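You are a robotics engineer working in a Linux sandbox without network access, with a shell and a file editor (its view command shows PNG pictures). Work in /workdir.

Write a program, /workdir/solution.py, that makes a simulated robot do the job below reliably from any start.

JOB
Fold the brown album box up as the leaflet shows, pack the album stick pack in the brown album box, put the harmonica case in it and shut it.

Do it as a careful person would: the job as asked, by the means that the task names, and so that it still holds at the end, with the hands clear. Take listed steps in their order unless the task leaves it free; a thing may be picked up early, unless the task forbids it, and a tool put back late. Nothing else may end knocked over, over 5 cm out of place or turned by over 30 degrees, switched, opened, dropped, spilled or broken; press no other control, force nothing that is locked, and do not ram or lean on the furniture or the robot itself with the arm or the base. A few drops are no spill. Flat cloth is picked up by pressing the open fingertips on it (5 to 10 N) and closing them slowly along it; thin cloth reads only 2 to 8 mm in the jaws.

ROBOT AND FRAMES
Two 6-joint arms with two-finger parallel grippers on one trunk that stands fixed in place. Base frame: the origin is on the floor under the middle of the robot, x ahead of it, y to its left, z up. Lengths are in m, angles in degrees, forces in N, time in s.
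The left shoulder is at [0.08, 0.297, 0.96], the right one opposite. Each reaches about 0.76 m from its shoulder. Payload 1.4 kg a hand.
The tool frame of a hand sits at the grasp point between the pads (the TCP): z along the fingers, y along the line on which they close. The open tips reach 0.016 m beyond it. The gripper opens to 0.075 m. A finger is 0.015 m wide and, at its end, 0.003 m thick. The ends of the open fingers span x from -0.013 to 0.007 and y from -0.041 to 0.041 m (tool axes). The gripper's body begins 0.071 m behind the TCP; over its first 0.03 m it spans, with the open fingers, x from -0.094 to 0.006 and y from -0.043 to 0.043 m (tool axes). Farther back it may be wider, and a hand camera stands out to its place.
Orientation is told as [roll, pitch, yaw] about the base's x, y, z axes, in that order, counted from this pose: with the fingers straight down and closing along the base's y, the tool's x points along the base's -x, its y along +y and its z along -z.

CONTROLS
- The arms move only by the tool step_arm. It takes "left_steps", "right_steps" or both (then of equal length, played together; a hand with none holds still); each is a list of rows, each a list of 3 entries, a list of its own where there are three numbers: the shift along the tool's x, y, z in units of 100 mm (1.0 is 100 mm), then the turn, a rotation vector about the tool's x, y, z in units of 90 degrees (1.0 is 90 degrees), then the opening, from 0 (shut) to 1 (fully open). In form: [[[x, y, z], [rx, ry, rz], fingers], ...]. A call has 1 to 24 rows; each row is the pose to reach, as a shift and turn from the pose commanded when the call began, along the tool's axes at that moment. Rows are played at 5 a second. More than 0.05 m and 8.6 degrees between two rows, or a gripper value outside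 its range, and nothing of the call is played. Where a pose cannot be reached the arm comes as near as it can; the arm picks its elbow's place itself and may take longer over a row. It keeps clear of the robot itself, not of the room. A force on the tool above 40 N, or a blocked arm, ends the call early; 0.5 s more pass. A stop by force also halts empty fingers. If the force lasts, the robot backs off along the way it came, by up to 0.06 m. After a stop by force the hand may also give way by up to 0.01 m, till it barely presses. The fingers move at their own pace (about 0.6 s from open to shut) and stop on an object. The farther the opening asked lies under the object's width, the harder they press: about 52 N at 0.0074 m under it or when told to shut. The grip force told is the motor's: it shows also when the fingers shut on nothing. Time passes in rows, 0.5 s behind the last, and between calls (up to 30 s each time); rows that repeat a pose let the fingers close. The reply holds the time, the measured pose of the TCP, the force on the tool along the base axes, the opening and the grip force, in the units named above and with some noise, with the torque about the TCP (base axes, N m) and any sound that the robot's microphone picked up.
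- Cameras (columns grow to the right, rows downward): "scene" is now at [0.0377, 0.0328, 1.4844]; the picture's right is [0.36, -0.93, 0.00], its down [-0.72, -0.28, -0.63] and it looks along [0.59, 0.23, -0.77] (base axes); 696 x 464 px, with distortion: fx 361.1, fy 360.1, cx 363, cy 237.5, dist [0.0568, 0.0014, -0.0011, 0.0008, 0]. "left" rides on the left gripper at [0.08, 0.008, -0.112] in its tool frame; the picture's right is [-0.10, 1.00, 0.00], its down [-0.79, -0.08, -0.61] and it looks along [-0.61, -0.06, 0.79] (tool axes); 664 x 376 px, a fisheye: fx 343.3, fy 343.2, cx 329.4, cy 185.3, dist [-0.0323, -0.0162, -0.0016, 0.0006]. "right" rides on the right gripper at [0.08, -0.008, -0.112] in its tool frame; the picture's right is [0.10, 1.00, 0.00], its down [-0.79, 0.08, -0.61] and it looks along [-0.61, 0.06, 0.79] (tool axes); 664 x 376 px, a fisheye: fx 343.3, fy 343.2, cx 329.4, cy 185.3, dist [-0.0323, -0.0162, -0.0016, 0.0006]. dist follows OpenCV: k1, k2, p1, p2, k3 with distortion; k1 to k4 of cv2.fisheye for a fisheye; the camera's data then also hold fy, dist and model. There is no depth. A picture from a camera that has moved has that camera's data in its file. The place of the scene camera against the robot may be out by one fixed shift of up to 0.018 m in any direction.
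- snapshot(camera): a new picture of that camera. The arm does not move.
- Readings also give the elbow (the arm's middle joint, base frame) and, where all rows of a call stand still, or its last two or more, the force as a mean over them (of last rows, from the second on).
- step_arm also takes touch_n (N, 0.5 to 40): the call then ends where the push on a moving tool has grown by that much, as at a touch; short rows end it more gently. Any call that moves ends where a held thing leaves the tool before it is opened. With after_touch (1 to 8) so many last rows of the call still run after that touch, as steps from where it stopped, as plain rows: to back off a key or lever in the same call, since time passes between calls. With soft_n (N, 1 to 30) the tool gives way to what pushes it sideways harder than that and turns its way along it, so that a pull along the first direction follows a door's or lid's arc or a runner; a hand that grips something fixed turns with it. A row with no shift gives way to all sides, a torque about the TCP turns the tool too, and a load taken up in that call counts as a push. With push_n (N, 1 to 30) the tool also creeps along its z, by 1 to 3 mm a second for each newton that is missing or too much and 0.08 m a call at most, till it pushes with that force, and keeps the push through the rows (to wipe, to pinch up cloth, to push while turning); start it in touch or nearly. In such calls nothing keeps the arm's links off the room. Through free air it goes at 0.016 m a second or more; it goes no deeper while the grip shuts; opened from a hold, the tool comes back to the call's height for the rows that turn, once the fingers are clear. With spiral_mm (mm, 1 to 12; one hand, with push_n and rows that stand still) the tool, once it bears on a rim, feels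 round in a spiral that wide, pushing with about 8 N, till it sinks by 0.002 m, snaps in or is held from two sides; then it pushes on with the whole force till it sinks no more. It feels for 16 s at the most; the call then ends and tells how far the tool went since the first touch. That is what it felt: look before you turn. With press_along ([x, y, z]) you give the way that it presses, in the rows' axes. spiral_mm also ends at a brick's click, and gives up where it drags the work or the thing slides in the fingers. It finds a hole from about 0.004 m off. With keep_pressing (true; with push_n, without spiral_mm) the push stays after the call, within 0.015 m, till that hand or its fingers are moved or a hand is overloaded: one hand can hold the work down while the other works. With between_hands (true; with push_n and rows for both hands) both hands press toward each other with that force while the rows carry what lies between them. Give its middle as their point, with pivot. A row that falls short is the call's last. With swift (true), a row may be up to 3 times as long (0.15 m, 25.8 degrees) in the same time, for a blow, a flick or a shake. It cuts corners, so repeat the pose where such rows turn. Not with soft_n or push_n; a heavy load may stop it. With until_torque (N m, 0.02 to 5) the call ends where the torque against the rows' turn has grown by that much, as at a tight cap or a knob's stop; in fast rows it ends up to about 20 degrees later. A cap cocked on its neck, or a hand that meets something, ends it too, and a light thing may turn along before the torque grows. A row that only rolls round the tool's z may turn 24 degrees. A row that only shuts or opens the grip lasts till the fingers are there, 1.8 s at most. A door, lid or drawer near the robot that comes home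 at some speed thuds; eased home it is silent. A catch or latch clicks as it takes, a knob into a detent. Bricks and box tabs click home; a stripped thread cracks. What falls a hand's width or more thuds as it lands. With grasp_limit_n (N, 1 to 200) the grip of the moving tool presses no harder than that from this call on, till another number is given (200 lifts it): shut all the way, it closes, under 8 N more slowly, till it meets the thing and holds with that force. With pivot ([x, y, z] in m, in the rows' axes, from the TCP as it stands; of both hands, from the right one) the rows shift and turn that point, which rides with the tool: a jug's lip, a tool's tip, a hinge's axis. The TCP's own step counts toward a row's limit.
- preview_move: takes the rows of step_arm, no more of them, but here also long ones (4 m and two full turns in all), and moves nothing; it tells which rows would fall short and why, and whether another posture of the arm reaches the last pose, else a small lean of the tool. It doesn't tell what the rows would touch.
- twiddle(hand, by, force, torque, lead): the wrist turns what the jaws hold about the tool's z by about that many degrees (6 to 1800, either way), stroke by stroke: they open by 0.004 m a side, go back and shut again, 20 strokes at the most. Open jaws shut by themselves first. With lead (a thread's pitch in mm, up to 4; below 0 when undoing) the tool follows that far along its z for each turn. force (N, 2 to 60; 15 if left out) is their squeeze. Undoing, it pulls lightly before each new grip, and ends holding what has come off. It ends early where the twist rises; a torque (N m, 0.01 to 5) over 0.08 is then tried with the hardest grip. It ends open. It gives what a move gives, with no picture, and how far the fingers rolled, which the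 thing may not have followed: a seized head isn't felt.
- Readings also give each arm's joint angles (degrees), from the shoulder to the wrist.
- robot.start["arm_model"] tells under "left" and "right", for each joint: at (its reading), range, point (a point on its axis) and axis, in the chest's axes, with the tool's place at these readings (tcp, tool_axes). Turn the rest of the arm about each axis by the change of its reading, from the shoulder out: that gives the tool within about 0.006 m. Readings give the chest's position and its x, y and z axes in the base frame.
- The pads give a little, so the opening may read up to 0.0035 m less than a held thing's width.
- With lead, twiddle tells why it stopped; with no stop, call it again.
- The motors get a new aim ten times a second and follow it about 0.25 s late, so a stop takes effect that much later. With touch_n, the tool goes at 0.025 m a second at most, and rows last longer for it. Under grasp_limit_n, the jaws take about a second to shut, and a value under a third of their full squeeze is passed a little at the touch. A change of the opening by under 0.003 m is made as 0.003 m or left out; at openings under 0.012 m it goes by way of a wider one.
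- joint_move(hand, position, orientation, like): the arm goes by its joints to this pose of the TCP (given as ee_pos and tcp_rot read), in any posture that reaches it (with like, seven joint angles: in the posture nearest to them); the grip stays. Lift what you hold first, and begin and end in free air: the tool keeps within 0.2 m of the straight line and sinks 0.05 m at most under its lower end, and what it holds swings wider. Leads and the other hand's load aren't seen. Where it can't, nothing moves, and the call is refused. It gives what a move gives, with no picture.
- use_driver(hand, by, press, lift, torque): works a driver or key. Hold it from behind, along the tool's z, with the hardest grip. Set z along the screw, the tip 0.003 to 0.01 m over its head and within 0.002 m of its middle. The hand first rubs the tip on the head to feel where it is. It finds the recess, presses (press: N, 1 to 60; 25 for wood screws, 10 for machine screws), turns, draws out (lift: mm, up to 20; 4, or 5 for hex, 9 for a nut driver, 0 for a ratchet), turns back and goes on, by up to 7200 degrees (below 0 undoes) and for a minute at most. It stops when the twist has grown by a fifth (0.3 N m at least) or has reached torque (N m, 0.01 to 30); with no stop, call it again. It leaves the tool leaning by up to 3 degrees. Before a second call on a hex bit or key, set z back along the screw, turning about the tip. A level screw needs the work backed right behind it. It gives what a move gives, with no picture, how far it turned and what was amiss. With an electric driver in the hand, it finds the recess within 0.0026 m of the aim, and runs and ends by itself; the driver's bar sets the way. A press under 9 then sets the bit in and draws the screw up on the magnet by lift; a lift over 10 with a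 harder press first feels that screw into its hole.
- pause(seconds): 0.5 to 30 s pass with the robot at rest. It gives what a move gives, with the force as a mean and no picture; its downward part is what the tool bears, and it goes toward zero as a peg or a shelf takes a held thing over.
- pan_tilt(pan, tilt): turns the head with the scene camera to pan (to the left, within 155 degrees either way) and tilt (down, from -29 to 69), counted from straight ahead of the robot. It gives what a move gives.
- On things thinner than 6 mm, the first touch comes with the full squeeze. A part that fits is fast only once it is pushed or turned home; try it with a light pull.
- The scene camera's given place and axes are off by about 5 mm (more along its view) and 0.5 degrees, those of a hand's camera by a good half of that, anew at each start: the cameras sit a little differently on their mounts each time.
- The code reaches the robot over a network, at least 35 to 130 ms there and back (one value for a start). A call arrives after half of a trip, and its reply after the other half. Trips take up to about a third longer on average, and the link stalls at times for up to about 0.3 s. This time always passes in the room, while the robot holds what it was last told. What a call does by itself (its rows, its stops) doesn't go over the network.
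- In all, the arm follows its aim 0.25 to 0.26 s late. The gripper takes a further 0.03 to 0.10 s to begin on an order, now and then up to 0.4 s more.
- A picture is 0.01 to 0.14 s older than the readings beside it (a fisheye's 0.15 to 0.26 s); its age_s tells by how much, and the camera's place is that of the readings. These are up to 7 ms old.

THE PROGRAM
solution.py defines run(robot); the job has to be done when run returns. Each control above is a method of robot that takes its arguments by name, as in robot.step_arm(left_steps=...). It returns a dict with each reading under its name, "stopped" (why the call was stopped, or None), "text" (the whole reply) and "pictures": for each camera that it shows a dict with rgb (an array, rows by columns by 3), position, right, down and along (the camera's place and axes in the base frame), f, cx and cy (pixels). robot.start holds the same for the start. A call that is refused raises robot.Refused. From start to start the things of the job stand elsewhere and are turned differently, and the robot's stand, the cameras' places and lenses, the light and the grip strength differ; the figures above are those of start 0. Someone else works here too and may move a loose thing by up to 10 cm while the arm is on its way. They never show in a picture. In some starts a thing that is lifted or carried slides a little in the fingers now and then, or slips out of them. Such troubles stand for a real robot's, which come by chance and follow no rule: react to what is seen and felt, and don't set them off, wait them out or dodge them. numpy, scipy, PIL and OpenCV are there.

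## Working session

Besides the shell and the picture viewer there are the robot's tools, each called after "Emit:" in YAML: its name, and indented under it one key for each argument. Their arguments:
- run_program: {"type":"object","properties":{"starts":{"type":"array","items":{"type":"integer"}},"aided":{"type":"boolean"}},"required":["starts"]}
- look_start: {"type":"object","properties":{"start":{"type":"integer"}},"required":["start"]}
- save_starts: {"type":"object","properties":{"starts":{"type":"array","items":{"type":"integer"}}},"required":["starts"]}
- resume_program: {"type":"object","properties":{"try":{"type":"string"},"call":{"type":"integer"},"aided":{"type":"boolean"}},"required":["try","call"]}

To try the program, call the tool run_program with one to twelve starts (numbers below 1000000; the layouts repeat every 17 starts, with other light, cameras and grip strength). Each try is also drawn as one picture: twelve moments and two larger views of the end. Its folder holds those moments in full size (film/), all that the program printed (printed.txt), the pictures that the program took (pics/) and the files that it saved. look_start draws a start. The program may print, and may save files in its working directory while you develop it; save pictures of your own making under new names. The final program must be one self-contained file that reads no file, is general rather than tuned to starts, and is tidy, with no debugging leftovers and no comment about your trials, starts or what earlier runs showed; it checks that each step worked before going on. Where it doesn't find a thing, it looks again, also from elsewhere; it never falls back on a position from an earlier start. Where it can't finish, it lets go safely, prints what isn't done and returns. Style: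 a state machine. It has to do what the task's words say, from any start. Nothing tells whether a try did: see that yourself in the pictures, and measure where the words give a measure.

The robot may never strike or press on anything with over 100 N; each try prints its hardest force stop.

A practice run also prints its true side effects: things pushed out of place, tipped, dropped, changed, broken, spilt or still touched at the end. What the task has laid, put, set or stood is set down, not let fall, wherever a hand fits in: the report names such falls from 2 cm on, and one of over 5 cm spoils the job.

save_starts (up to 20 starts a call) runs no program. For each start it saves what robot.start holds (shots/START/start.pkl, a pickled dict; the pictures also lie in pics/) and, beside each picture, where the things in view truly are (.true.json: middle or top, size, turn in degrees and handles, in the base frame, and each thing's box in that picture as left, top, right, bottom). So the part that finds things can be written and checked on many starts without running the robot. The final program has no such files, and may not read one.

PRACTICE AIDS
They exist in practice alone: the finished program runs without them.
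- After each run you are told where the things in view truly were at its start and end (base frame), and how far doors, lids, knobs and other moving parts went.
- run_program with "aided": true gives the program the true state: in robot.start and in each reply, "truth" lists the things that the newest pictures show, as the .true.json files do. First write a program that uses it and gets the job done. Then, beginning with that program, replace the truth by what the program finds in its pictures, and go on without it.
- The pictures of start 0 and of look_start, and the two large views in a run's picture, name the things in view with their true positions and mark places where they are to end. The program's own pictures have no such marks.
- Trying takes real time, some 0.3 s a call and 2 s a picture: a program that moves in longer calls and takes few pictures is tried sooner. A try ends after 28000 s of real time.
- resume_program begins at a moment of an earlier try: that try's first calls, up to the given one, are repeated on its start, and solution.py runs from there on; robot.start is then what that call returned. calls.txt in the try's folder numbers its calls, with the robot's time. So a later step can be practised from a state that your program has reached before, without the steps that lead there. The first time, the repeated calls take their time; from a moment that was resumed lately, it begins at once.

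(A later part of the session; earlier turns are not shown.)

```bash
cd /workdir/dev; sed -n '/^class Closer/,$p' src/55_strokes.py; sed -n '/^class Straddle/,/^class Folder/p' src/50_strokes.py; cat x4.py; for s in 77 85 86 88 90 92 93 101; do echo "#### $s $(grep MODE ../runs/100_start$s/log.txt | head -1) $(grep -c '^== lid' ../runs/100_start$s/log.txt) $(grep -c '^== tuck' ../runs/100_start$s/log.txt)"; grep "sweep\|settle" ../runs/100_start$s/log.txt | cut -c1-90 | awk 'NR%7==3||NR%7==4||NR%7==0'; done
```

```text
class Closer(Straddle):
    """Lifts the lid and brings it over; `total` is the lid's fold plus that of the back wall."""

    AJAR = 149
    WAYS = ((1, -1), range(-25, 26, 5))

    def __init__(self, frames, flip, lean):
        super().__init__(frames, "back", 0, flip, lean)
        self.low = Straddle(frames, "back", 0, flip, flip * min(flip * lean, 5))        # keeps its body off the table
        self.reach, self.proud = 48, 0      # where the finger bears at last: how far in, and how far off the lid

    @property
    def outline(self):
        return [self.pose((200, 120), 0, -15, WIDE), self.entry(0, 0), self.tip((220, 3), -50), self.under(193, 30),
                self.under(193, 69), self.under(66, 58), self.behind(90, 12, 75), self.tip((-43, 93), -33, WIDE)] \
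            + self.duet

    @property
    def duet(self):
        return [self.astride(self.AJAR)] * 2

    def tip(self, place, tilt, gap=0, **loads):
        return (self.low if place[1] < 20 else self).pose(place, -gap / 2 - 3, tilt, gap, **loads)

    def under(self, radius, slope, force=0):
        """The fingertips are this far from the foot of the back wall, and push it round."""
        return self.tip(polar(radius, slope), -50, inward=force * sin(slope), press=-force * cos(slope))

    def behind(self, back, lid, along, force=0):
        """The fingertips push on the lid, this far from its crease."""
        total = back + lid
        return self.tip(polar(48.9, back) + polar(along, total) + polar(THICK / 2, total - 90),
                        np.interp(total, (70, 100), (-50, -45)), inward=force * sin(total), press=-force * cos(total))

    def lid_height(self, total):
        return 48.9 - (self.reach * sin(total) + THICK / 2) / cos(total)

    def astride(self, total, inward=1, press=3):
        """One finger bears on the lid, and the other backs the back wall."""
        return self.tip((-self.reach, self.lid_height(total) + self.proud), -45,
                        min((self.reach + 2) / cos(45) - 3, WIDE), inward=inward, press=press)

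    def entry(self, back, lid):
        """Where the hand begins: behind the back wall if that stands up, or else beyond the lid's end."""
        return self.under(100, 28) if back + lid > 62 else self.tip(polar(48.9, back) + polar(196, back + lid) + (0, 40), -50)

    def pry(self, arm):
        """Feels for the table beyond the lid's end, slides up to that end just clear of it, and gives it a first bend."""
        for place in ((234, 18), (224, 10)):
            arm.rig.follow({arm: self.tip(place, -50)}, 0.012)
        arm.glide(self.tip((220, 0), -50, press=1), speed=0.02, dwell=1)
        floor = self.measure(arm, -3)[1]
        for _ in range(3):
            out = min(self.measure(arm, -3)[0], 218)
            if arm.glide(self.tip((out, floor + 0.5), -50), self.tip((196, floor + 1), -50, inward=1), speed=0.02):
                break
        radius, arm.lead = np.clip(self.measure(arm, -3)[0] - 2, 193, 205), np.zeros(3)
        arm.glide(*[self.under(radius, angle, 1.2) for angle in (5, 15, 25, 35, 45)], speed=0.06)
        arm.glide(self.under(222, 32), self.under(228, 18))     # lets go, as the fingertips may sit in the flap's crease

    def lift(self, arm, back, lid):
        """Lifts the lid till its end clears the hand's body, and slides down to its root; yields whether each move went."""
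        slope, radius = back + 0.75 * lid, np.linalg.norm(polar(48.9, 0) + polar(153.1, lid + 12)) - 13
        if slope < 10:
            self.pry(arm)
        slope = max(slope, 12)
        yield arm.glide(self.under(235, slope - 8), self.under(radius, slope - 8))
        yield arm.glide(*[self.under(radius, angle, 1.2) for angle in np.linspace(slope, 69, 6)], speed=0.06)
        yield arm.glide(self.under(95, 69, 1))

    def stand_up(self, arm, lid):
        """Stands the back wall up before it bends the lid, as else the wings would run into the ears."""
        for angle, force in ((56, 1), (68, 3), (80, 3.5), (90, 3.5)):     # above the crease, where a fingertip would catch
            yield arm.rig.follow({arm: self.behind(angle, lid, 18, force)}, 0.008, speed=0.04)
        arm.lead = arm.lead * EZ
        for fold, along, force in ((12, 75, 2), (24, 75, 3.5), (36, 68, 3.5), (46, 62, 3.5)):
            if fold > lid:
                yield arm.rig.follow({arm: self.behind(90, fold, along, force)}, 0.012)

    def push_back(self, arm, back, lid):
        """Pushes a lid that has sprung open over again, without sliding along it."""
        yield arm.glide(self.behind(back - 9, lid, 62))
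        for k in (0.1, 0.4, 0.7, 1):
            yield arm.rig.follow({arm: self.behind(back + (90 - back) * k, lid + (46 - lid) * k, 62, 3 * k)}, 0.008)

    def sweep(self, arm, back, lid):
        """Brings the lid half over, and opens the hand so slowly that the finger on the lid stays in its place."""
        if back + lid <= 62:
            yield from self.lift(arm, back, lid)
        yield from self.push_back(arm, back, lid) if back > 35 and lid > 25 else self.stand_up(arm, max(lid, 10))
        poses = [self.tip((-43, 93), -33, gap, inward=3, press=2) for gap in np.linspace(0, WIDE, 10)]
        for _ in range(2):
            yield arm.rig.follow({arm: poses[0]}, 0.012, speed=0.04)
        yield arm.glide(*poses[1:], dwell=1)

    def settle(self, arm):
        """Presses the lid down till it is ajar, and stops pushing the box; tells whether it went."""
        for total in (143, 147, self.AJAR):
            arm.rig.follow({arm: self.astride(total, 2.5)}, 0.012)
        out, up = self.measure(arm, -arm.width * 500 - 3)
        self.reach, arm.lead = np.clip(-out, 36, 53), arm.lead * EZ
        arm.glide(self.astride(self.AJAR))
        return -out > 32 and up < self.lid_height(self.AJAR) + 12

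    def bear(self, arm, total):
        """Notes where the finger is on a lid that is seen to stand at this angle, lest it drag the box sideways."""
        self.origin = self.origin + self.axis * (((arm.goal or arm.here()).at - self.origin) @ self.axis)
        out, up = self.measure(arm, -arm.width * 500 - 3)
        self.reach = np.clip(-out, 36, 53)
        self.proud = np.clip(up - self.lid_height(total), -8, 8)

    def leave(self, arm):
        arm.lead = np.zeros(3)
        arm.glide(*[self.tip(place, -45, WIDE) for place in ((5 - self.reach, 88), (-15, 105), (30, 110), (90, 110))],
                  speed=0.05)


class Tucker(Straddle):
    """Holds the box down while the lid comes over; then one finger leads the flap in, and the other the lid down."""

    WAYS = Closer.WAYS
    GAP = 40

    def __init__(self, frames, flip, lean):
        super().__init__(frames, "front", 0, flip, lean)

    @property
    def outline(self):
        return [self.aside(), self.hold(40), self.hold(press=14), self.tip((-10, 138))] + self.duet

    @property
    def duet(self):
        return [self.tip((-15, 53)), self.tip((10, 27), press=7)]

    def tip(self, place, **loads):
        return self.pose(place, self.GAP / 2, -35, self.GAP, **loads)

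    def hold(self, up=0, press=0):
        return self.pose((-2.5, 50 + up), 0, -40, 0, press=press, inward=press / 4)

    def hold_down(self, arm):
        """Sets the shut fingertips on the front wall's top, and only then presses."""
        arm.glide(self.hold(40))
        arm.rig.follow({arm: self.hold(12)}, 0.008)
        arm.glide(self.hold(-2), speed=0.02, dwell=1)
        arm.glide(self.hold(press=14))
        arm.lead = np.zeros(3)

    def aside(self, back=0):
        pose = self.pose((70, 100), 0, -45, 0)
        return pose.but(at=pose.at + pose.R @ (0.04, 0, -back))

    @staticmethod
    def on_flap(back, total, flap):
        """A place on the flap's outer face, near its edge."""
        out, up = polar(48.9, back) + polar(153.1, total) + polar(31, total + flap) + polar(THICK / 2, total + flap - 90)
        return np.array([-out - 2 * HALF_Y, up])

    def backing(self, closer, force):
        """The other hand stays where it is, and meets this push behind the back wall."""
        held = closer.goal or closer.here()
        return held.but(at=held.at - closer.lead, push=self.out * force)

    def lead(self, arm, closer, stations):
        """Goes through these places with these pushes."""
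        for place, inward in stations:
            goal = self.tip(place, inward=inward, press=1.5)
            arm.rig.move({arm: [goal], closer: [self.backing(closer, inward)]}, speed=0.05)
            arm.catch_up(goal, 0.012)

    def bend(self, arm, closer, back, total, flap):
        """Bends the flap under; where the finger does not get down with it, withdraws and tells so."""
        above = self.on_flap(back, total - 8, flap)
        arm.glide(self.tip(above + (40, 5)), self.tip(above))
        arm.glide(self.tip(self.on_flap(back, total + 1, flap + 5), press=1), speed=0.04)
        self.lead(arm, closer, (((-4, 100), 1), ((-6, 91), 2.5), ((-12, 83), 3.5), ((-13, 81), 3.5)))
        out, up = self.measure(arm, self.GAP / 2)
        if out < -6 and up < 92:
            return True
        arm.lead = np.zeros(3)
        arm.rig.move({arm: [self.tip((out + 15, up + 10)), self.tip(above + (40, 5)), self.aside()],
                      closer: [self.backing(closer, 0)]}, speed=0.05)
        return False

    def lower(self, arm, closer):
        self.lead(arm, closer, (((-14, 79), 3.5), ((-15, 72), 3.5), ((-15.5, 63), 3.5), ((-15.5, 54), 3.5)))
        arm.lead = arm.lead * EZ
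        self.lead(arm, closer, (((-9, 57), 1), ((11, 57), 0)))

    def press(self, arm):
        for out in (10, 18):
            arm.glide(self.tip((out, 27), press=7), speed=0.03)
            if self.measure(arm, self.GAP / 2)[1] < 40:
                break
            arm.glide(self.tip((out, 58)), self.tip((out + 9, 58)))     # the outer finger came down on the front wall
        arm.rig.call("pause", seconds=10)
        arm.lead = np.zeros(3)
        arm.glide(self.tip((out, 34)), self.tip((out + 4, 55)), self.aside(), speed=0.04)
class Straddle:
    """A hand set across a crease; places are (out, up) in mm from the middle of the crease."""

    def __init__(self, frames, crease, along, flip, lean):
        self.crease, self.along, self.flip = crease, along, flip
        self.length, self.cost = LENGTH[crease.split()[0]], abs(lean) / 3
        _, point, out, _ = PANELS[crease]
        self.out = frames[0][0] @ (*out, 0)
        self.axis = np.cross(self.out, EZ)
        self.origin = on_card(frames, *point, THICK / 2) + self.axis * along / 1000
        self.upright = rot(self.out * lean) @ np.array([-flip * self.axis, flip * self.out, -EZ]).T
        self.corner = -0.0055 * np.sign(self.upright[2, 0].round(2))

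    def pose(self, place, aside, tilt, gap, press=0, inward=0, twist=0, squeeze=0):
        """The point of the fingers' end that lies `aside` mm outward of their middle is at `place`."""
        return Pose(self.origin + (self.out * place[0] + EZ * place[1]) / 1000, rot(self.axis * tilt) @ self.upright,
                    gap / 1000, (self.corner, self.flip * aside / 1000, TIP_Z), -EZ * press - self.out * inward,
                    -self.axis * twist, max(gap - squeeze, 0) / 1000)

    def measure(self, arm, aside=0):
        """The place where such a point of the fingers' end is now."""
        at = arm.here(self.pose((0, 0), aside, 0, 0).point).at - self.origin
        return np.array([at @ self.out, at[2]]) * 1000


class Folder(Straddle):
OPT.update(save=True)
_tuck, _bend = Job.tuck, Tucker.bend
def mode(rig): return D.setdefault('mode', (0, 1, 1, 2, 1, 3)[int(abs(rig.robot.start['left_ee_pos'][0]) * 1e4 + .5) % 6])
def tuck(self, attempt):
    m = mode(self.rig)
    if not attempt: P('MODE', m)
    if (m, attempt) in ((1, 0), (3, 1)):
        (closer, reach), _ = self.cast; P('FORCED let go'); Closer(self.belief.frames(), *reach).leave(closer); self.let_go(); return 'check'
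    return _tuck(self, attempt)
def bend(self, arm, *a):
    if mode(arm.rig) > 1 and not D.get('failed'):
        D['failed'] = 1; lead = self.lead
        def spoiled(*b):
            lead(*b); measure = self.measure
            def once(*c): del self.measure; P('FORCED bend', measure(*c)); return measure(*c)[0], 92.5
            self.measure = once
        self.lead = spoiled
    return _bend(self, arm, *a)
Job.tuck, Tucker.bend = tuck, bend
#### 77 MODE 0 1 1
481 sweep L B(-40,94) A(20,50) th-36 w75
482 settle L B(-40,84) A(6,35) th-47 w68 lid=50
485 settle L B(-46,72) A(2,24) th-45 w68 lid=64
#### 85 MODE 1 2 1
541 sweep L B(-42,96) A(19,53) th-35 w75 lid=44
542 settle L B(-42,83) A(5,35) th-46 w68 lid=53
545 settle L B(-44,74) A(3,28) th-45 w65 lid=63
573 sweep L B(-43,94) A(18,52) th-35 w75 back=85 lid=52
574 settle L B(-44,83) A(4,35) th-45 w68 back=88 lid=55
577 settle L B(-45,74) A(3,27) th-44 w68 lid=62
#### 86 MODE 1 2 1
525 sweep L B(-42,95) A(19,51) th-36 w75 lid=46
526 settle L B(-44,83) A(3,34) th-46 w67 lid=55
529 settle L B(-44,74) A(4,27) th-45 w68 lid=62
557 sweep L B(-46,98) A(16,55) th-35 w75 back=86 lid=53
558 settle L B(-44,84) A(5,36) th-45 w68 back=90 lid=55
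561 settle L B(-42,74) A(4,29) th-44 w65 lid=62
#### 88 MODE 1 2 1
454 sweep L B(-40,94) A(20,50) th-36 w75 lid=44
455 settle L B(-41,84) A(7,35) th-46 w68 lid=51
458 settle L B(-46,74) A(3,26) th-45 w68 lid=63
486 sweep L B(-44,98) A(17,55) th-35 w75 back=85
487 settle L B(-45,89) A(3,41) th-45 w68 lid=55
490 settle L B(-46,75) A(2,28) th-45 w68 lid=62
#### 90 MODE 1 2 1
522 sweep L B(-40,92) A(21,48) th-35 w75 lid=46
523 settle L B(-40,83) A(8,34) th-46 w68 lid=51
526 settle L B(-44,74) A(3,28) th-45 w65
554 sweep L B(-44,94) A(18,52) th-35 w75 back=86
555 settle L B(-45,83) A(4,36) th-44 w68 back=89 lid=55
558 settle L B(-47,77) A(2,29) th-44 w68
#### 92 MODE 1 2 1
634 sweep L B(-43,94) A(18,50) th-36 w75
635 settle L B(-42,83) A(5,34) th-46 w68 lid=53
638 settle L B(-43,73) A(3,27) th-45 w65 lid=63
666 sweep L B(-48,97) A(14,55) th-35 w75 back=86 lid=52
667 settle L B(-47,86) A(1,38) th-45 w68 back=89 lid=55
670 settle L B(-47,75) A(1,28) th-45 w68 lid=61
#### 93 MODE 1 2 1
460 sweep L B(-43,91) A(18,47) th-36 w75 lid=48
461 settle L B(-44,82) A(3,33) th-46 w68 lid=55
464 settle L B(-45,73) A(2,27) th-45 w65 lid=63
492 sweep L B(-48,98) A(14,55) th-35 w75 back=86 lid=53
493 settle L B(-45,86) A(3,39) th-45 w68 back=90
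496 settle L B(-45,77) A(3,30) th-45 w68
#### 101 MODE 2 1 2
498 sweep L B(-41,92) A(20,48) th-36 w75
499 settle L B(-43,84) A(4,34) th-46 w68 lid=52
502 settle L B(-44,72) A(2,25) th-45 w65 lid=65
```

```bash
cd /workdir/dev; cp -r src src_bak_1605; python3 - <<'E'
s=open('src/35_find.py').read()
a=s.index('    def find(self, view, camera, table):'); b=s.index('def packing_list')
new='''    def fits(self, patch, screen, camera, table, least):
        """The block, flat and on edge, fitted to each part of a patch of which at least this share is clear of the screen."""
        patch = cv2.morphologyEx(patch.astype(np.uint8), cv2.MORPH_CLOSE, np.ones((3, 3), np.uint8))
        cut = cv2.dilate(np.pad(screen[2:-2, 2:-2], 2, constant_values=1).astype(np.uint8), np.ones((5, 5), np.uint8))
        for outline in cv2.findContours(patch, cv2.RETR_EXTERNAL, cv2.CHAIN_APPROX_NONE)[0]:
            pixels = outline[:, 0]
            ground = shadow(camera, camera.place + camera.rays(pixels))
            area = cv2.contourArea(cv2.convexHull(ground[:, :2].astype(np.float32))) / self.dimensions[:2].prod()
            if not 0.4 < area < 3.5 or (abs(table.local(ground.mean(0))[:2]) > TABLE_SIZE / 2 + 0.04).any():
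                continue
            extent = ground[:, :2] @ self.DIRECTIONS.T
            whole = cut[tuple(pixels[extent.argmax(0)].T[::-1])] == 0
            if whole.mean() < least:
                continue

            def misfit(x, size):
                edge = shadow(camera, self.corners(Footing(x[:2] / 1000, x[2]), size))[:, :2] @ self.DIRECTIONS.T
                excess = (edge.max(0) - extent.max(0)) * 1000 - blur
                return np.where(excess > 0, excess * (0.05 + 0.6 * whole), excess)

            blur = np.linalg.norm(ground.mean(0) - camera.place) / camera.focal[0] * 500
            axis = np.linalg.svd(ground[:, :2] - ground[:, :2].mean(0), full_matrices=False)[2][0]
            for size, handicap in ((self.dimensions, 1), (self.dimensions[[0, 2, 1]], 3)):
                fit = least_squares(misfit, [*ground.mean(0)[:2] * 1000, np.arctan2(axis[1], axis[0]) / RAD],
                                    loss="soft_l1", args=(size,))
                yield abs(fit.fun).mean() * handicap, Footing(fit.x[:2] / 1000, fit.x[2]), size

    def find(self, view, camera, table):
        """Measures the block by its colour, which may spill on the card or be hidden by it; tells whether it was there."""
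        level, fits = view.tint(self.colour.T).min(-1) * (view.blind == 0), []
        for strength, handicap in ((0.13, 0), (0.2, 0.5)):
            card = (view.card > 0) & (level < strength / 2)
            for screen, least, toll in ((view.blind, 0.6, 0), (np.maximum(view.blind, card), 0.4, 1.5)):
                fits += [(error + handicap + toll, *fit) for error, *fit in self.fits(level > strength, screen, camera, table, least)]
        error, footing, size = min(fits, key=lambda fit: fit[0], default=(np.inf, None, None))
        if error < 5:
            self.footing, self.size = footing, size
        return error < 5


'''
open('src/35_find.py','w').write(s[:a]+new+s[b:])
E
cat mk.sh; ./mk.sh; cat > /tmp/ie.py <<'E'
import sys; sys.path.insert(0,'/workdir/dev')
from vv import *
import os,re
from multiprocessing import Pool
def one(f):
    run,name=f.split('/')[-2:]; b,v,d=load_view(run.replace('_start','_')+':'+name[:-4])
    it=[i for i in packing_list() if i.name==d['item']][0]; t=d['T'].get(it.name)
    if not t or 'box' not in d['T']: return None
    cam=b.camera(v)[0]; table=Footing(*d['table']); level=v.tint(it.colour.T).min(-1)*(v.blind==0); out=[]
    off=(b.box-truepose(d['T']))[:2]; tc=np.array(t['centre'][:2])*1e3+off
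    inbox=np.linalg.norm(tc-b.box[:2])<60
    for strength in (0.13,0.2):
        card=(v.card>0)&(level<strength/2)
        for screen,least in ((v.blind,.6),(np.maximum(v.blind,card),.4)):
            fits=list(it.fits(level>strength,screen,cam,table,least))
            if fits:
                e,fo,sz=min(fits,key=lambda x:x[0]); dl=(fo.place[:2]*1e3-tc)@rot(EZ*t['yaw'])[:2,:2]
                out.append((e,*dl,wrap(fo.turn-t['yaw'],180)))
            else: out.append((99,0,0,0))
    return run+':'+name[:-4],it.name[:3],inbox,np.array(out)
if __name__=='__main__':
    fs=sorted(glob.glob('/workdir/runs/09[0-9]*/i0*.pkl')+glob.glob('/workdir/runs/100*/i0*.pkl')+glob.glob('/workdir/runs/08[0-9]*/i0*.pkl'))
    print(len(fs))
    with Pool(os.cpu_count()) as p: R=[r for r in p.map(one,fs) if r]
    pickle.dump(R,open('/tmp/ie.pkl','wb'))
E
nproc; time OMP_NUM_THREADS=1 python3 /tmp/ie.py
```

```text
#!/bin/bash
# mk.sh [extra files]: library + dbg + extras -> solution.py and dev/lib.py
cd /workdir/dev; cat src/[1-7]*.py dbg.py > lib.py; cat lib.py "$@" > ../solution.py; python3 -m py_compile ../solution.py; rm -rf ../__pycache__
2
352
real	0m17.542s
user	0m31.624s
sys	0m1.914s
```

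```bash
cd /workdir/dev; cat > /tmp/ie2.py <<'E'
import pickle,numpy as np
R=pickle.load(open('/tmp/ie.pkl','rb')); np.set_printoptions(precision=1,suppress=True,linewidth=200)
for inbox in (False,True):
  for nm in ('alb','har'):
    A=np.array([r[3] for r in R if r[1]==nm and r[2]==inbox]); print(nm,'inbox',inbox,len(A))
    for k in range(4):
        ok=A[:,k,0]<5; print('  var',k,'found',ok.sum(),'err med %.1f'%np.median(A[ok,k,0]),'rms',np.sqrt((A[ok,k,1:]**2).mean(0)),'max',abs(A[ok,k,1:]).max(0))
    T=A[:,:,0]+(0,1.5,.5,2); k=T.argmin(1); ok=T.min(1)<5; B=A[np.arange(len(A)),k][ok]
    print('  comb found',ok.sum(),np.bincount(k[ok],minlength=4),'rms',np.sqrt((B[:,1:]**2).mean(0)),'max',abs(B[:,1:]).max(0))
seen=set()
for r in R:
    T=r[3][:,0]+(0,1.5,.5,2)
    if (T.argmin()!=0 and not r[2]) or T.min()>5:
        key=r[0].split(':')[0],r[1]
        if key in seen: continue
        seen.add(key); print(r[0],r[1],r[2],T.argmin(),' | '.join(str(x) for x in r[3]))
E
python3 /tmp/ie2.py
```

```text
alb inbox False 126
  var 0 found 104 err med 0.5 rms [4.7 4.1 0.7] max [19.2 23.1  2.7]
  var 1 found 106 err med 0.5 rms [4.7 4.  0.7] max [19.2 23.1  2.7]
  var 2 found 120 err med 0.7 rms [4.9 3.9 0.8] max [18.5 23.7  2.9]
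  var 3 found 94 err med 0.4 rms [16.7 21.6  7.3] max [153.2 149.3  68. ]
  comb found 122 [101   2  19   0] rms [4.3 3.8 0.8] max [18.5 23.1  2.7]
har inbox False 125
  var 0 found 107 err med 1.4 rms [4.2 2.6 0.6] max [23.5  7.4  3.1]
  var 1 found 115 err med 1.5 rms [4.1 2.5 0.9] max [23.5  7.4  5.2]
  var 2 found 102 err med 1.9 rms [4.5 2.7 0.8] max [25.3  8.   4.1]
  var 3 found 103 err med 1.9 rms [4.4 2.7 0.8] max [25.3  8.   4.1]
  comb found 108 [107   1   0   0] rms [4.2 2.6 0.7] max [23.5  7.4  3.1]
alb inbox True 49
  var 0 found 39 err med 1.4 rms [6.5 1.4 1.7] max [12.3  2.9  4.5]
numpy/_core/fromnumeric.py:3860: RuntimeWarning: Mean of empty slice.
  return _methods._mean(a, axis=axis, dtype=dtype,
numpy/_core/_methods.py:144: RuntimeWarning: invalid value encountered in scalar divide
  ret = ret.dtype.type(ret / rcount)
/tmp/ie2.py:7: RuntimeWarning: Mean of empty slice.
  ok=A[:,k,0]<5; print('  var',k,'found',ok.sum(),'err med %.1f'%np.median(A[ok,k,0]),'rms',np.sqrt((A[ok,k,1:]**2).mean(0)),'max',abs(A[ok,k,1:]).max(0))
numpy/_core/_methods.py:136: RuntimeWarning: invalid value encountered in divide
  ret = um.true_divide(
Traceback (most recent call last):
  File "/tmp/ie2.py", line 7, in <module>
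    ok=A[:,k,0]<5; print('  var',k,'found',ok.sum(),'err med %.1f'%np.median(A[ok,k,0]),'rms',np.sqrt((A[ok,k,1:]**2).mean(0)),'max',abs(A[ok,k,1:]).max(0))
                                                                                                                                     ~~~~~~~~~~~~~~~~~~~^^^
ValueError: zero-size array to reduction operation maximum which has no identity
```

```bash
cd /workdir/dev; sed -i 's/\.max(0))/.max(0,initial=0))/g' /tmp/ie2.py; python3 /tmp/ie2.py 2>/dev/null | sed -n '13,$p'; python3 - <<'E'
import pickle,numpy as np
R=pickle.load(open('/tmp/ie.pkl','rb')); np.set_printoptions(precision=1,suppress=True,linewidth=200)
print([ (r[0],r[3][:2].ravel()) for r in R if r[0].startswith('100_87') and r[1]=='har'][:3])
for r in R:
    if r[3][3,0]<5 and abs(r[3][3,1:]).max()>30: print(r[0],r[3].ravel())
E
```

```text
alb inbox True 49
  var 0 found 39 err med 1.4 rms [6.5 1.4 1.7] max [12.3  2.9  4.5]
  var 1 found 0 err med nan rms [nan nan nan] max [0. 0. 0.]
  var 2 found 41 err med 1.2 rms [6.  1.4 2. ] max [13.7  3.   8.4]
  var 3 found 0 err med nan rms [nan nan nan] max [0. 0. 0.]
  comb found 41 [22  0 19  0] rms [6.8 1.4 2.2] max [13.7  3.   8.4]
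har inbox True 52
  var 0 found 41 err med 2.9 rms [4.8 1.9 2.6] max [10.8  9.1 14. ]
  var 1 found 22 err med 1.1 rms [12.2  3.4  4. ] max [23.   7.8 11.1]
  var 2 found 31 err med 3.3 rms [3.7 1.  1.3] max [7.1 1.8 5.4]
  var 3 found 34 err med 1.3 rms [19.9  8.5 11.9] max [56.3 47.  67.3]
  comb found 44 [26 13  0  5] rms [12.7  2.4  2.5] max [47.7  7.8 11.1]
083_start40:i0559 alb False 2 [ 1.1  3.1  0.7 -0.9] | [ 1.1  3.1  0.7 -0.9] | [ 0.6  1.8  1.3 -0.3] | [ 0.4  1.5  1.5 -0.5]
090_start40:i0438 har True 3 [ 15.1 -11.1   0.3   1.2] | [99.  0.  0.  0.] | [15.7 -8.8  0.8  1.7] | [  6.3 -62.3  25.8 -53.8]
093_start47:i0241 alb True 0 [11.1 18.5 -2.   2.6] | [99.  0.  0.  0.] | [12.3 14.2 -1.6  1.3] | [99.  0.  0.  0.]
095_start111:i0266 alb False 2 [  0.9  19.2 -10.7  -0.9] | [  0.9  19.2 -10.7  -0.9] | [  0.2  18.5 -10.4  -0.6] | [   3.2 -153.2 -149.3  -16.1]
095_start57:i0548 alb False 1 [99.  0.  0.  0.] | [ 0.2  1.7 -0.3 -0.4] | [99.  0.  0.  0.] | [ 0.2  0.7 -0.5 -0.2]
095_start57:i0595 har True 0 [ 13.3 -14.5  -0.7   0. ] | [99.  0.  0.  0.] | [ 13.7 -12.5  -0.6   0. ] | [ 11.4 -57.   17.  -46.7]
095_start60:i0305 alb False 1 [99.  0.  0.  0.] | [ 18.  110.5 -49.5 -11. ] | [99.  0.  0.  0.] | [99.  0.  0.  0.]
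095_start67:i0475 alb False 1 [99.  0.  0.  0.] | [ 1.1  3.2  0.6 -0.4] | [99.  0.  0.  0.] | [99.  0.  0.  0.]
095_start74:i0441 har True 3 [ 12.4 -14.8  -3.4  -7.1] | [99.  0.  0.  0.] | [ 12.7 -12.1   0.    0. ] | [  7.1 -61.1   2.9  -8.2]
095_start77:i0308 alb True 0 [  9.3  18.3   5.  -19.1] | [99.  0.  0.  0.] | [ 9.5 12.5 -0.8  0.3] | [99.  0.  0.  0.]
095_start77:i0337 har True 3 [13.3 -7.9 -0.8 -2. ] | [99.  0.  0.  0.] | [17.3 -6.  -2.2 -2. ] | [  4.9 -56.3 -47.   67.3]
095_start94:i0306 alb False 2 [ 20.5 118.1 -56.7  -5.3] | [ 20.5 118.1 -56.7  -5.3] | [ 19.1 114.4 -52.   -9.8] | [99.  0.  0.  0.]
099_start60:i0247 alb False 2 [ 22.  123.3 -57.4  -8.8] | [ 22.  123.3 -57.4  -8.8] | [ 20.5 124.2 -58.    1.7] | [99.  0.  0.  0.]
099_start69:i0407 har True 1 [11.9  4.8  0.7  0.5] | [ 9.6  4.8  4.3 -6.2] | [ 17.1   0.9 -11.7  15. ] | [ 17.1   0.9 -11.7  15. ]
099_start77:i0280 alb True 0 [ 7.1 15.2 -1.3  0.6] | [99.  0.  0.  0.] | [ 8.3 12.2  1.5 -6.5] | [99.  0.  0.  0.]
099_start77:i0293 har False 1 [99.  0.  0.  0.] | [ 1.3 -0.8 -2.2 -1.7] | [99.  0.  0.  0.] | [ 1.4 -0.4 -1.9 -1.4]
099_start81:i0247 alb False 2 [1.4 4.9 0.2 0.1] | [1.4 4.9 0.2 0.1] | [0.6 4.  0.5 0.3] | [0.6 4.1 0.5 0.3]
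099_start83:i0291 har False 0 [99  0  0  0] | [99  0  0  0] | [99  0  0  0] | [99  0  0  0]
100_start60:i0250 alb False 2 [ 19.6 115.8 -55.4  -5.4] | [ 19.6 115.8 -55.4  -5.4] | [ 18.3 113.7 -54.2  -5.4] | [ 18.3 113.7 -54.2  -5.4]
100_start77:i0280 alb True 0 [ 7.8 15.4  3.8 -6.7] | [99.  0.  0.  0.] | [ 8.5 12.7  0.7  0.1] | [99.  0.  0.  0.]
100_start77:i0309 har True 3 [12.8 -8.  -2.9 -1.7] | [99.  0.  0.  0.] | [13.4 -7.  -1.   1.1] | [  7.2  -9.1 -14.9 -20.2]
100_start86:i0330 har False 2 [ 8.2 -9.   4.7  3. ] | [ 8.2 -9.   4.7  3. ] | [ 6.7 -7.5  9.2 14.9] | [ 6.7 -7.5  9.2 14.9]
100_start87:i0259 har False 0 [ 6.5 -0.4 -3.1 -5.6] | [ 5.6  0.  -1.3 -1.4] | [ 12.    2.2 -13.8 -17. ] | [ 12.    2.2 -13.8 -17. ]
100_start89:i0243 alb False 2 [22.2 44.5 24.4 24.5] | [22.2 44.5 24.4 24.5] | [ 0.7 -1.4  0.4  1.3] | [ 0.2 -0.3  0.1  1.2]
100_start91:i0380 har True 3 [ 12.3 -13.   -1.6   0. ] | [99.  0.  0.  0.] | [ 12.8 -11.7  -1.4   0. ] | [  8.3 -60.7  10.3 -22.7]
[]
093_start47:i0262 [ 4.9  6.8  0.4  0.3  1.8 23.  -3.   2.9  6.3  5.8  0.8 -0.3  1.4 30.  -2.5  2.2]
093_start53:i0289 [  0.4  -1.4   1.4  -0.1   0.4  -1.4   1.4  -0.1   0.8  -0.8   1.4  -0.2   3.8 -30.8 142.5  68. ]
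095_start111:i0266 [   0.9   19.2  -10.7   -0.9    0.9   19.2  -10.7   -0.9    0.2   18.5  -10.4   -0.6    3.2 -153.2 -149.3  -16.1]
095_start67:i0523 [ 9.5  6.4 -1.8 -1.  99.   0.   0.   0.   9.8  5.3 -1.9 -1.   2.4 47.7 -0.3 -0.9]
095_start77:i0337 [ 13.3  -7.9  -0.8  -2.   99.    0.    0.    0.   17.3  -6.   -2.2  -2.    4.9 -56.3 -47.   67.3]
099_start81:i0280 [ 5.3  8.6 -1.8  0.1 99.   0.   0.   0.   6.5  7.9 -1.4 -0.3  1.5 31.8 -4.8  1.6]
```

```bash
cd /workdir/dev; python3 - <<'E'
from ed import *
s=open('src/35_find.py').read()
a=s.index('    def find(self, view, camera, table):'); b=s.index('def packing_list')
new='''    def find(self, view, camera, table, screened=False):
        """Measures the block by its colour, also where that spills on the card or, if need be, is screened by it."""
        level = view.tint(self.colour.T).min(-1) * (view.blind == 0)
        fits = [(error + handicap, *fit) for strength, handicap in ((0.13, 0), (0.2, 1))
                for error, *fit in self.fits(level > strength, view.blind, 0.6, camera, table) if error + handicap < 5]
        if screened and not fits:
            screen = np.maximum(view.blind, (view.card > 0) & (level < 0.065))
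            fits = [fit for fit in self.fits(level > 0.13, screen, 0.4, camera, table) if fit[0] < 7]
        if fits:
            _, self.footing, self.size = min(fits, key=lambda fit: fit[0])
        return bool(fits)


'''
open('src/35_find.py','w').write(s[:a]+new+s[b:])
edit('35_find.py',('def fits(self, patch, screen, camera, table, least):','def fits(self, patch, screen, least, camera, table):'),
 ('"""The block, flat and on edge, fitted to each part of a patch of which at least this share is clear of the screen."""',
  '"""The block, flat and on edge, fitted to each blob that has this share of its outline clear of the screen."""'))
edit('65_bench.py',('''    def spot_items(self, items, view):''','''    def spot_items(self, items, view, screened=False):'''),
 ('item.find(view, self.belief.camera(view)[0], self.site.table) for','item.find(view, self.belief.camera(view)[0], self.site.table, screened) for'))
edit('70_job.py',('''        self.travel(arm, pose)
        if self.spot_items([item], self.rig.view(arm.hand)):
            turn = wrap(item.footing.turn - before.turn, 180)
            item.footing = Footing(item.footing.place, before.turn + turn)
            return np.linalg.norm(item.footing.place - before.place) < 0.02 and abs(turn) < 12
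''','''        for up in (0, 0.05):
            self.travel(arm, pose.but(at=pose.at + EZ * up))
            if self.spot_items([item], self.rig.view(arm.hand), screened=not self.is_in_box(item)):
                turn = wrap(item.footing.turn - before.turn, 180)
                item.footing = Footing(item.footing.place, before.turn + turn)
                return np.linalg.norm(item.footing.place - before.place) < 0.02 and abs(turn) < 12
'''))
edit('55_strokes.py',('''        for total in (143, 147, self.AJAR):
            arm.rig.follow''','''        arm.rig.follow({arm: self.tip((-42, 84), -33, WIDE, inward=2, press=3)}, 0.012)     # first below the wall's top
        for total in (143, 147, self.AJAR):
            arm.rig.follow'''))
s=open('dbg.py').read()
s=s.replace('def _item_find(self, view, camera, table):\n    ok = _find(self, view, camera, table)','def _item_find(self, view, camera, table, screened=False):\n    ok = _find(self, view, camera, table, screened)')
open('dbg.py','w').write(s)
E
grep -n "find(\|spot_items" mock.py; grep -n "def follow" -B2 -A22 src/40_arm.py; grep -n "def catch_up" -A14 src/40_arm.py; ./mk.sh; python3 - <<'E'
import sys; sys.path.insert(0,'/workdir/dev')
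from vv import *
for spec in ('100_87:i0259','100_89:i0243','100_86:i0330','099_83:i0291','095_94:i0306','100_60:i0250','095_60:i0305','099_77:i0293'):
    b,v,d=load_view(spec); lib.D['T']=d['T']; lib.D['rig']=type('R',(),{'belief':b})
    it=[i for i in packing_list() if i.name==d['item']][0]; it.find(v,b.camera(v)[0],Footing(*d['table']),True)
E
```

```text
40:    G['best_guess']=guess; G['Bench'].spot_items=lambda *a: True
206-        return self.play({arm: rows + rows[-1:] * dwell for arm, rows in plans.items()}, **options)
207-
208:    def follow(self, goals, limit=0.025, **options):
209-        """Moves each hand to its pose, and lets it catch up from then on."""
210-        went = self.move({arm: [goal] for arm, goal in goals.items()}, **{"speed": 0.05, **options})
211-        for arm, goal in goals.items():
212-            arm.catch_up(goal, limit)
213-        return went
214-
215-    def view(self, name):
216-        """Takes a picture, once the arms have come to rest."""
217-        for _ in range(4):
218-            before = [arm.q for arm in self.arms.values()]
219-            picture = self.call("snapshot", camera=name)["pictures"][name]
220-            if abs(np.subtract(before, [arm.q for arm in self.arms.values()])).max() < 0.3:
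221-                break
222-            self.call("pause", seconds=0.5)
223-        view = View(name, picture, {hand: arm.state() for hand, arm in self.arms.items()})
224-        self.belief.admit(view)
225-        return view
128:    def catch_up(self, goal, limit):
129-        """Aims the farther from now on, the more the hand trails this pose."""
130-        short = goal.at - self.here(goal.point).at
131-        self.lead = np.clip(self.lead + 0.7 * unit(short) * max(np.linalg.norm(short) - 0.001, 0), -limit, limit)
132-
133-    def swing(self, path, width):
134-        """Moves the links through these angles, in free air, and learns how much the joints stick and trail."""
135-        rows, before = [], path[0]
136-        for goal in path[1:]:
137-            for q in np.linspace(before, goal, joint_rows(self.hand, before, goal) + 1)[1:]:
138-                self.drift = np.clip(self.drift + (q - before) / 0.1, -1, 1)
139-                motors = q - self.rig.belief.link_error(self.hand, q, 0, 0)
140-                row = self.row(motors + self.drift * (self.friction(q) + Belief.PLAY), width)
141-                rows += between(rows[-1], row, row_count(rows[-1], row)) if rows else [row]
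142-                before = q
0 ITEM harmo l [592.7 -15.1] -14 true [600. -13. 751.] 167
0 ITEM album r [521.7 -68.1] 88 true [519. -67. 749.] 87
0 ITEM harmo r no true [613. -13. 751.] 45
0 ITEM harmo r no true [ 418. -126.  751.] 112
0 ITEM album r no true [ 597. -117.  749.] 45
0 ITEM album r no true [ 599. -117.  749.] 45
0 ITEM album r no true [ 604. -120.  749.] 45
0 ITEM harmo r [424.6 -13.8] 53 true [434. -10. 751.] -125
```

```bash
cd /workdir/dev; python3 /tmp/iv2.py 100_86:i0330 099_83:i0291 100_60:i0250 >/dev/null; python3 -c "
import cv2; im=cv2.imread('/tmp/m.png'); cv2.imwrite('/tmp/m.png',cv2.resize(im,None,fx=.75,fy=.75,interpolation=cv2.INTER_AREA))"; grep -A8 "^330 ITEM" ../runs/100_start86/log.txt | cut -c1-120;  grep -B3 -A12 "^250 ITEM" ../runs/100_start60/log.txt | cut -c1-120
```

```text
330 ITEM harmo r no true [613. -13. 751.] 45
331 travel R w75
332 pan_tilt
334 ITEM harmo s [622.4 -11.3] -134 true [613. -13. 751.] 45
== pack 4 call 334 t=713 
335 ITEM harmo s [622.4 -11.3] -134 true [613. -13. 751.] 45
PLACE [395.4 190.8  34.8] -> [340.  200.    9.7] 7 18 cpu 0
336 travel L w75
337 LOOK l ok 0.88 dbox[6.6 0.6 0.1]
247 draw R (64,-361,17) w0 g45
248 draw R (62,-362,67) w0 g46
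249 travel R w75
250 ITEM album r no true [ 599. -117.  749.] 45
251 travel R w75
252 pan_tilt
254 ITEM album s [ 596.9 -120.3] -135 true [ 599. -117.  749.] 45
== pack 1 call 254 t=538 
ROOM [('r', 'album stick pack', 0, 40)] '22') [389.  181.2  23.8]
255 travel R w75
256 travel R w75
257 LOOK r ok 0.87 dbox[-0.3 -0.4 -0.6]
258 travel R w75
259 ITEM album r [ 595.2 -123. ] 44 true [ 599. -117.  749.] 45
260 take R (65,-364,3) w69
261 take R (65,-364,3) w53
```

View /tmp/m.png

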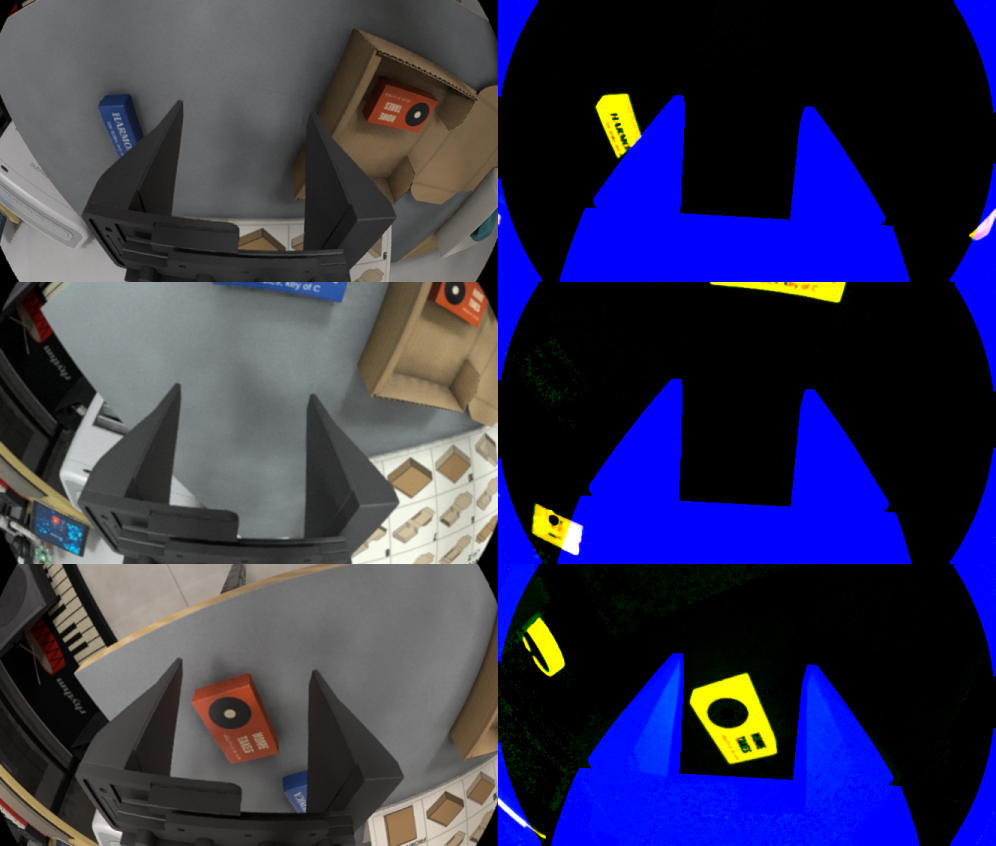

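```bash
cd /workdir/dev; python3 - <<'E'
import sys; sys.path.insert(0,'/workdir/dev')
from vv import *
for spec in ('100_60:i0250','095_94:i0306','100_60:i0259'):
    b,v,d=load_view(spec); it=packing_list()[0]; cam=b.camera(v)[0]; table=Footing(*d['table'])
    print(cam.place*1e3,cam.axes[2],v.picture['position'],v.picture['along'],v.picture.get('age_s'))
    patch=((v.tint(it.colour.T).min(-1)>.13)&(v.blind==0)).astype(np.uint8)
    for o in cv2.findContours(patch, cv2.RETR_EXTERNAL, cv2.CHAIN_APPROX_NONE)[0]:
        px=o[:,0]
        if len(px)<50: continue
        g=shadow(cam,cam.place+cam.rays(px)); print('  ',px.mean(0),g.mean(0)*1e3,cv2.contourArea(cv2.convexHull(g[:, :2].astype(np.float32)))/it.dimensions[:2].prod(),table.local(g.mean(0))*1e3)
E
sed -n '248,254p' ../runs/100_start60/calls.txt | cut -c1-200
```

```text
[ 474.1 -168.7  934.2] [ 0.7  0.3 -0.7] [ 0.5 -0.2  0.9] [ 0.7  0.3 -0.6] 0.232
   [316.8 205.9] [703.9 -80.1 740. ] 2.9312112188347776 [-195.3 -370.5    0. ]
   [ 62.6 116.3] [ 688.9 -341.4  740. ] 0.9277232446657823 [-390.7 -544.7   -0. ]
[ 466.3 -163.8  931.5] [ 0.7  0.3 -0.7] [ 0.5 -0.2  0.9] [ 0.7  0.3 -0.6] 0.176
   [305.9 215.8] [701.5 -77.8 740. ] 3.0491734029451965 [-191.8 -377.8    0. ]
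   [ 57.5 119.1] [ 677.8 -334.5  740. ] 0.8973408439554559 [-390.1 -542.6   -0. ]
[ 458.6 -271.8  861. ] [ 0.7  0.7 -0.2] [ 0.5 -0.3  0.9] [ 0.6  0.7 -0.2] 0.233
   [333.3  81.6] [ 603.8 -113.   740. ] 1.686529729143228 [-289.3 -323.1    0. ]
248 527.9 s step_arm
249 531.5 s step_arm
250 531.6 s snapshot
251 536.2 s step_arm
252 537.3 s pan_tilt
253 538.3 s pause
254 538.4 s snapshot
```

```bash
cd /workdir/dev; sed -i 's/spot_items=lambda \*a: True/spot_items=lambda *a,**k: True/' mock.py; ./mk.sh; (python3 mock.py 2 2>&1 | tail -2 & python3 mock.py 9 2>&1 | tail -2; wait); ./final.sh; awk 'length>125' ../solution.py; wc -l ../solution.py; cp ../solution.py sol_101.py
```

```text
The box is folded, packed and shut.
mock 2 time 829 calls 441 oor 0 cpu 20
The box is folded, packed and shut.
mock 9 time 834 calls 444 oor 0 cpu 22
compiled
        return self.under(100, 28) if back + lid > 62 else self.tip(polar(48.9, back) + polar(196, back + lid) + (0, 40), -50)
        """Measures the card with a hand's camera where it is, if need be doubting all creases; tells whether it was found."""
2689 ../solution.py
```

```bash
cd /workdir/dev; python3 - <<'E'
from ed import *
edit('55_strokes.py',('''        return self.under(100, 28) if back + lid > 62 else self.tip(polar(48.9, back) + polar(196, back + lid) + (0, 40), -50)''',
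'''        if back + lid > 62:
            return self.under(100, 28)
        return self.tip(polar(48.9, back) + polar(196, back + lid) + (0, 40), -50)'''))
edit('65_bench.py',('''"""Measures the card with a hand's camera where it is, if need be doubting all creases; tells whether it was found."""''',
'''"""Measures the card with a hand's camera as it is, if need be doubting all creases; tells whether it could."""'''))
E
./final.sh; cp ../solution.py sol_101.py
```

```text
compiled
```

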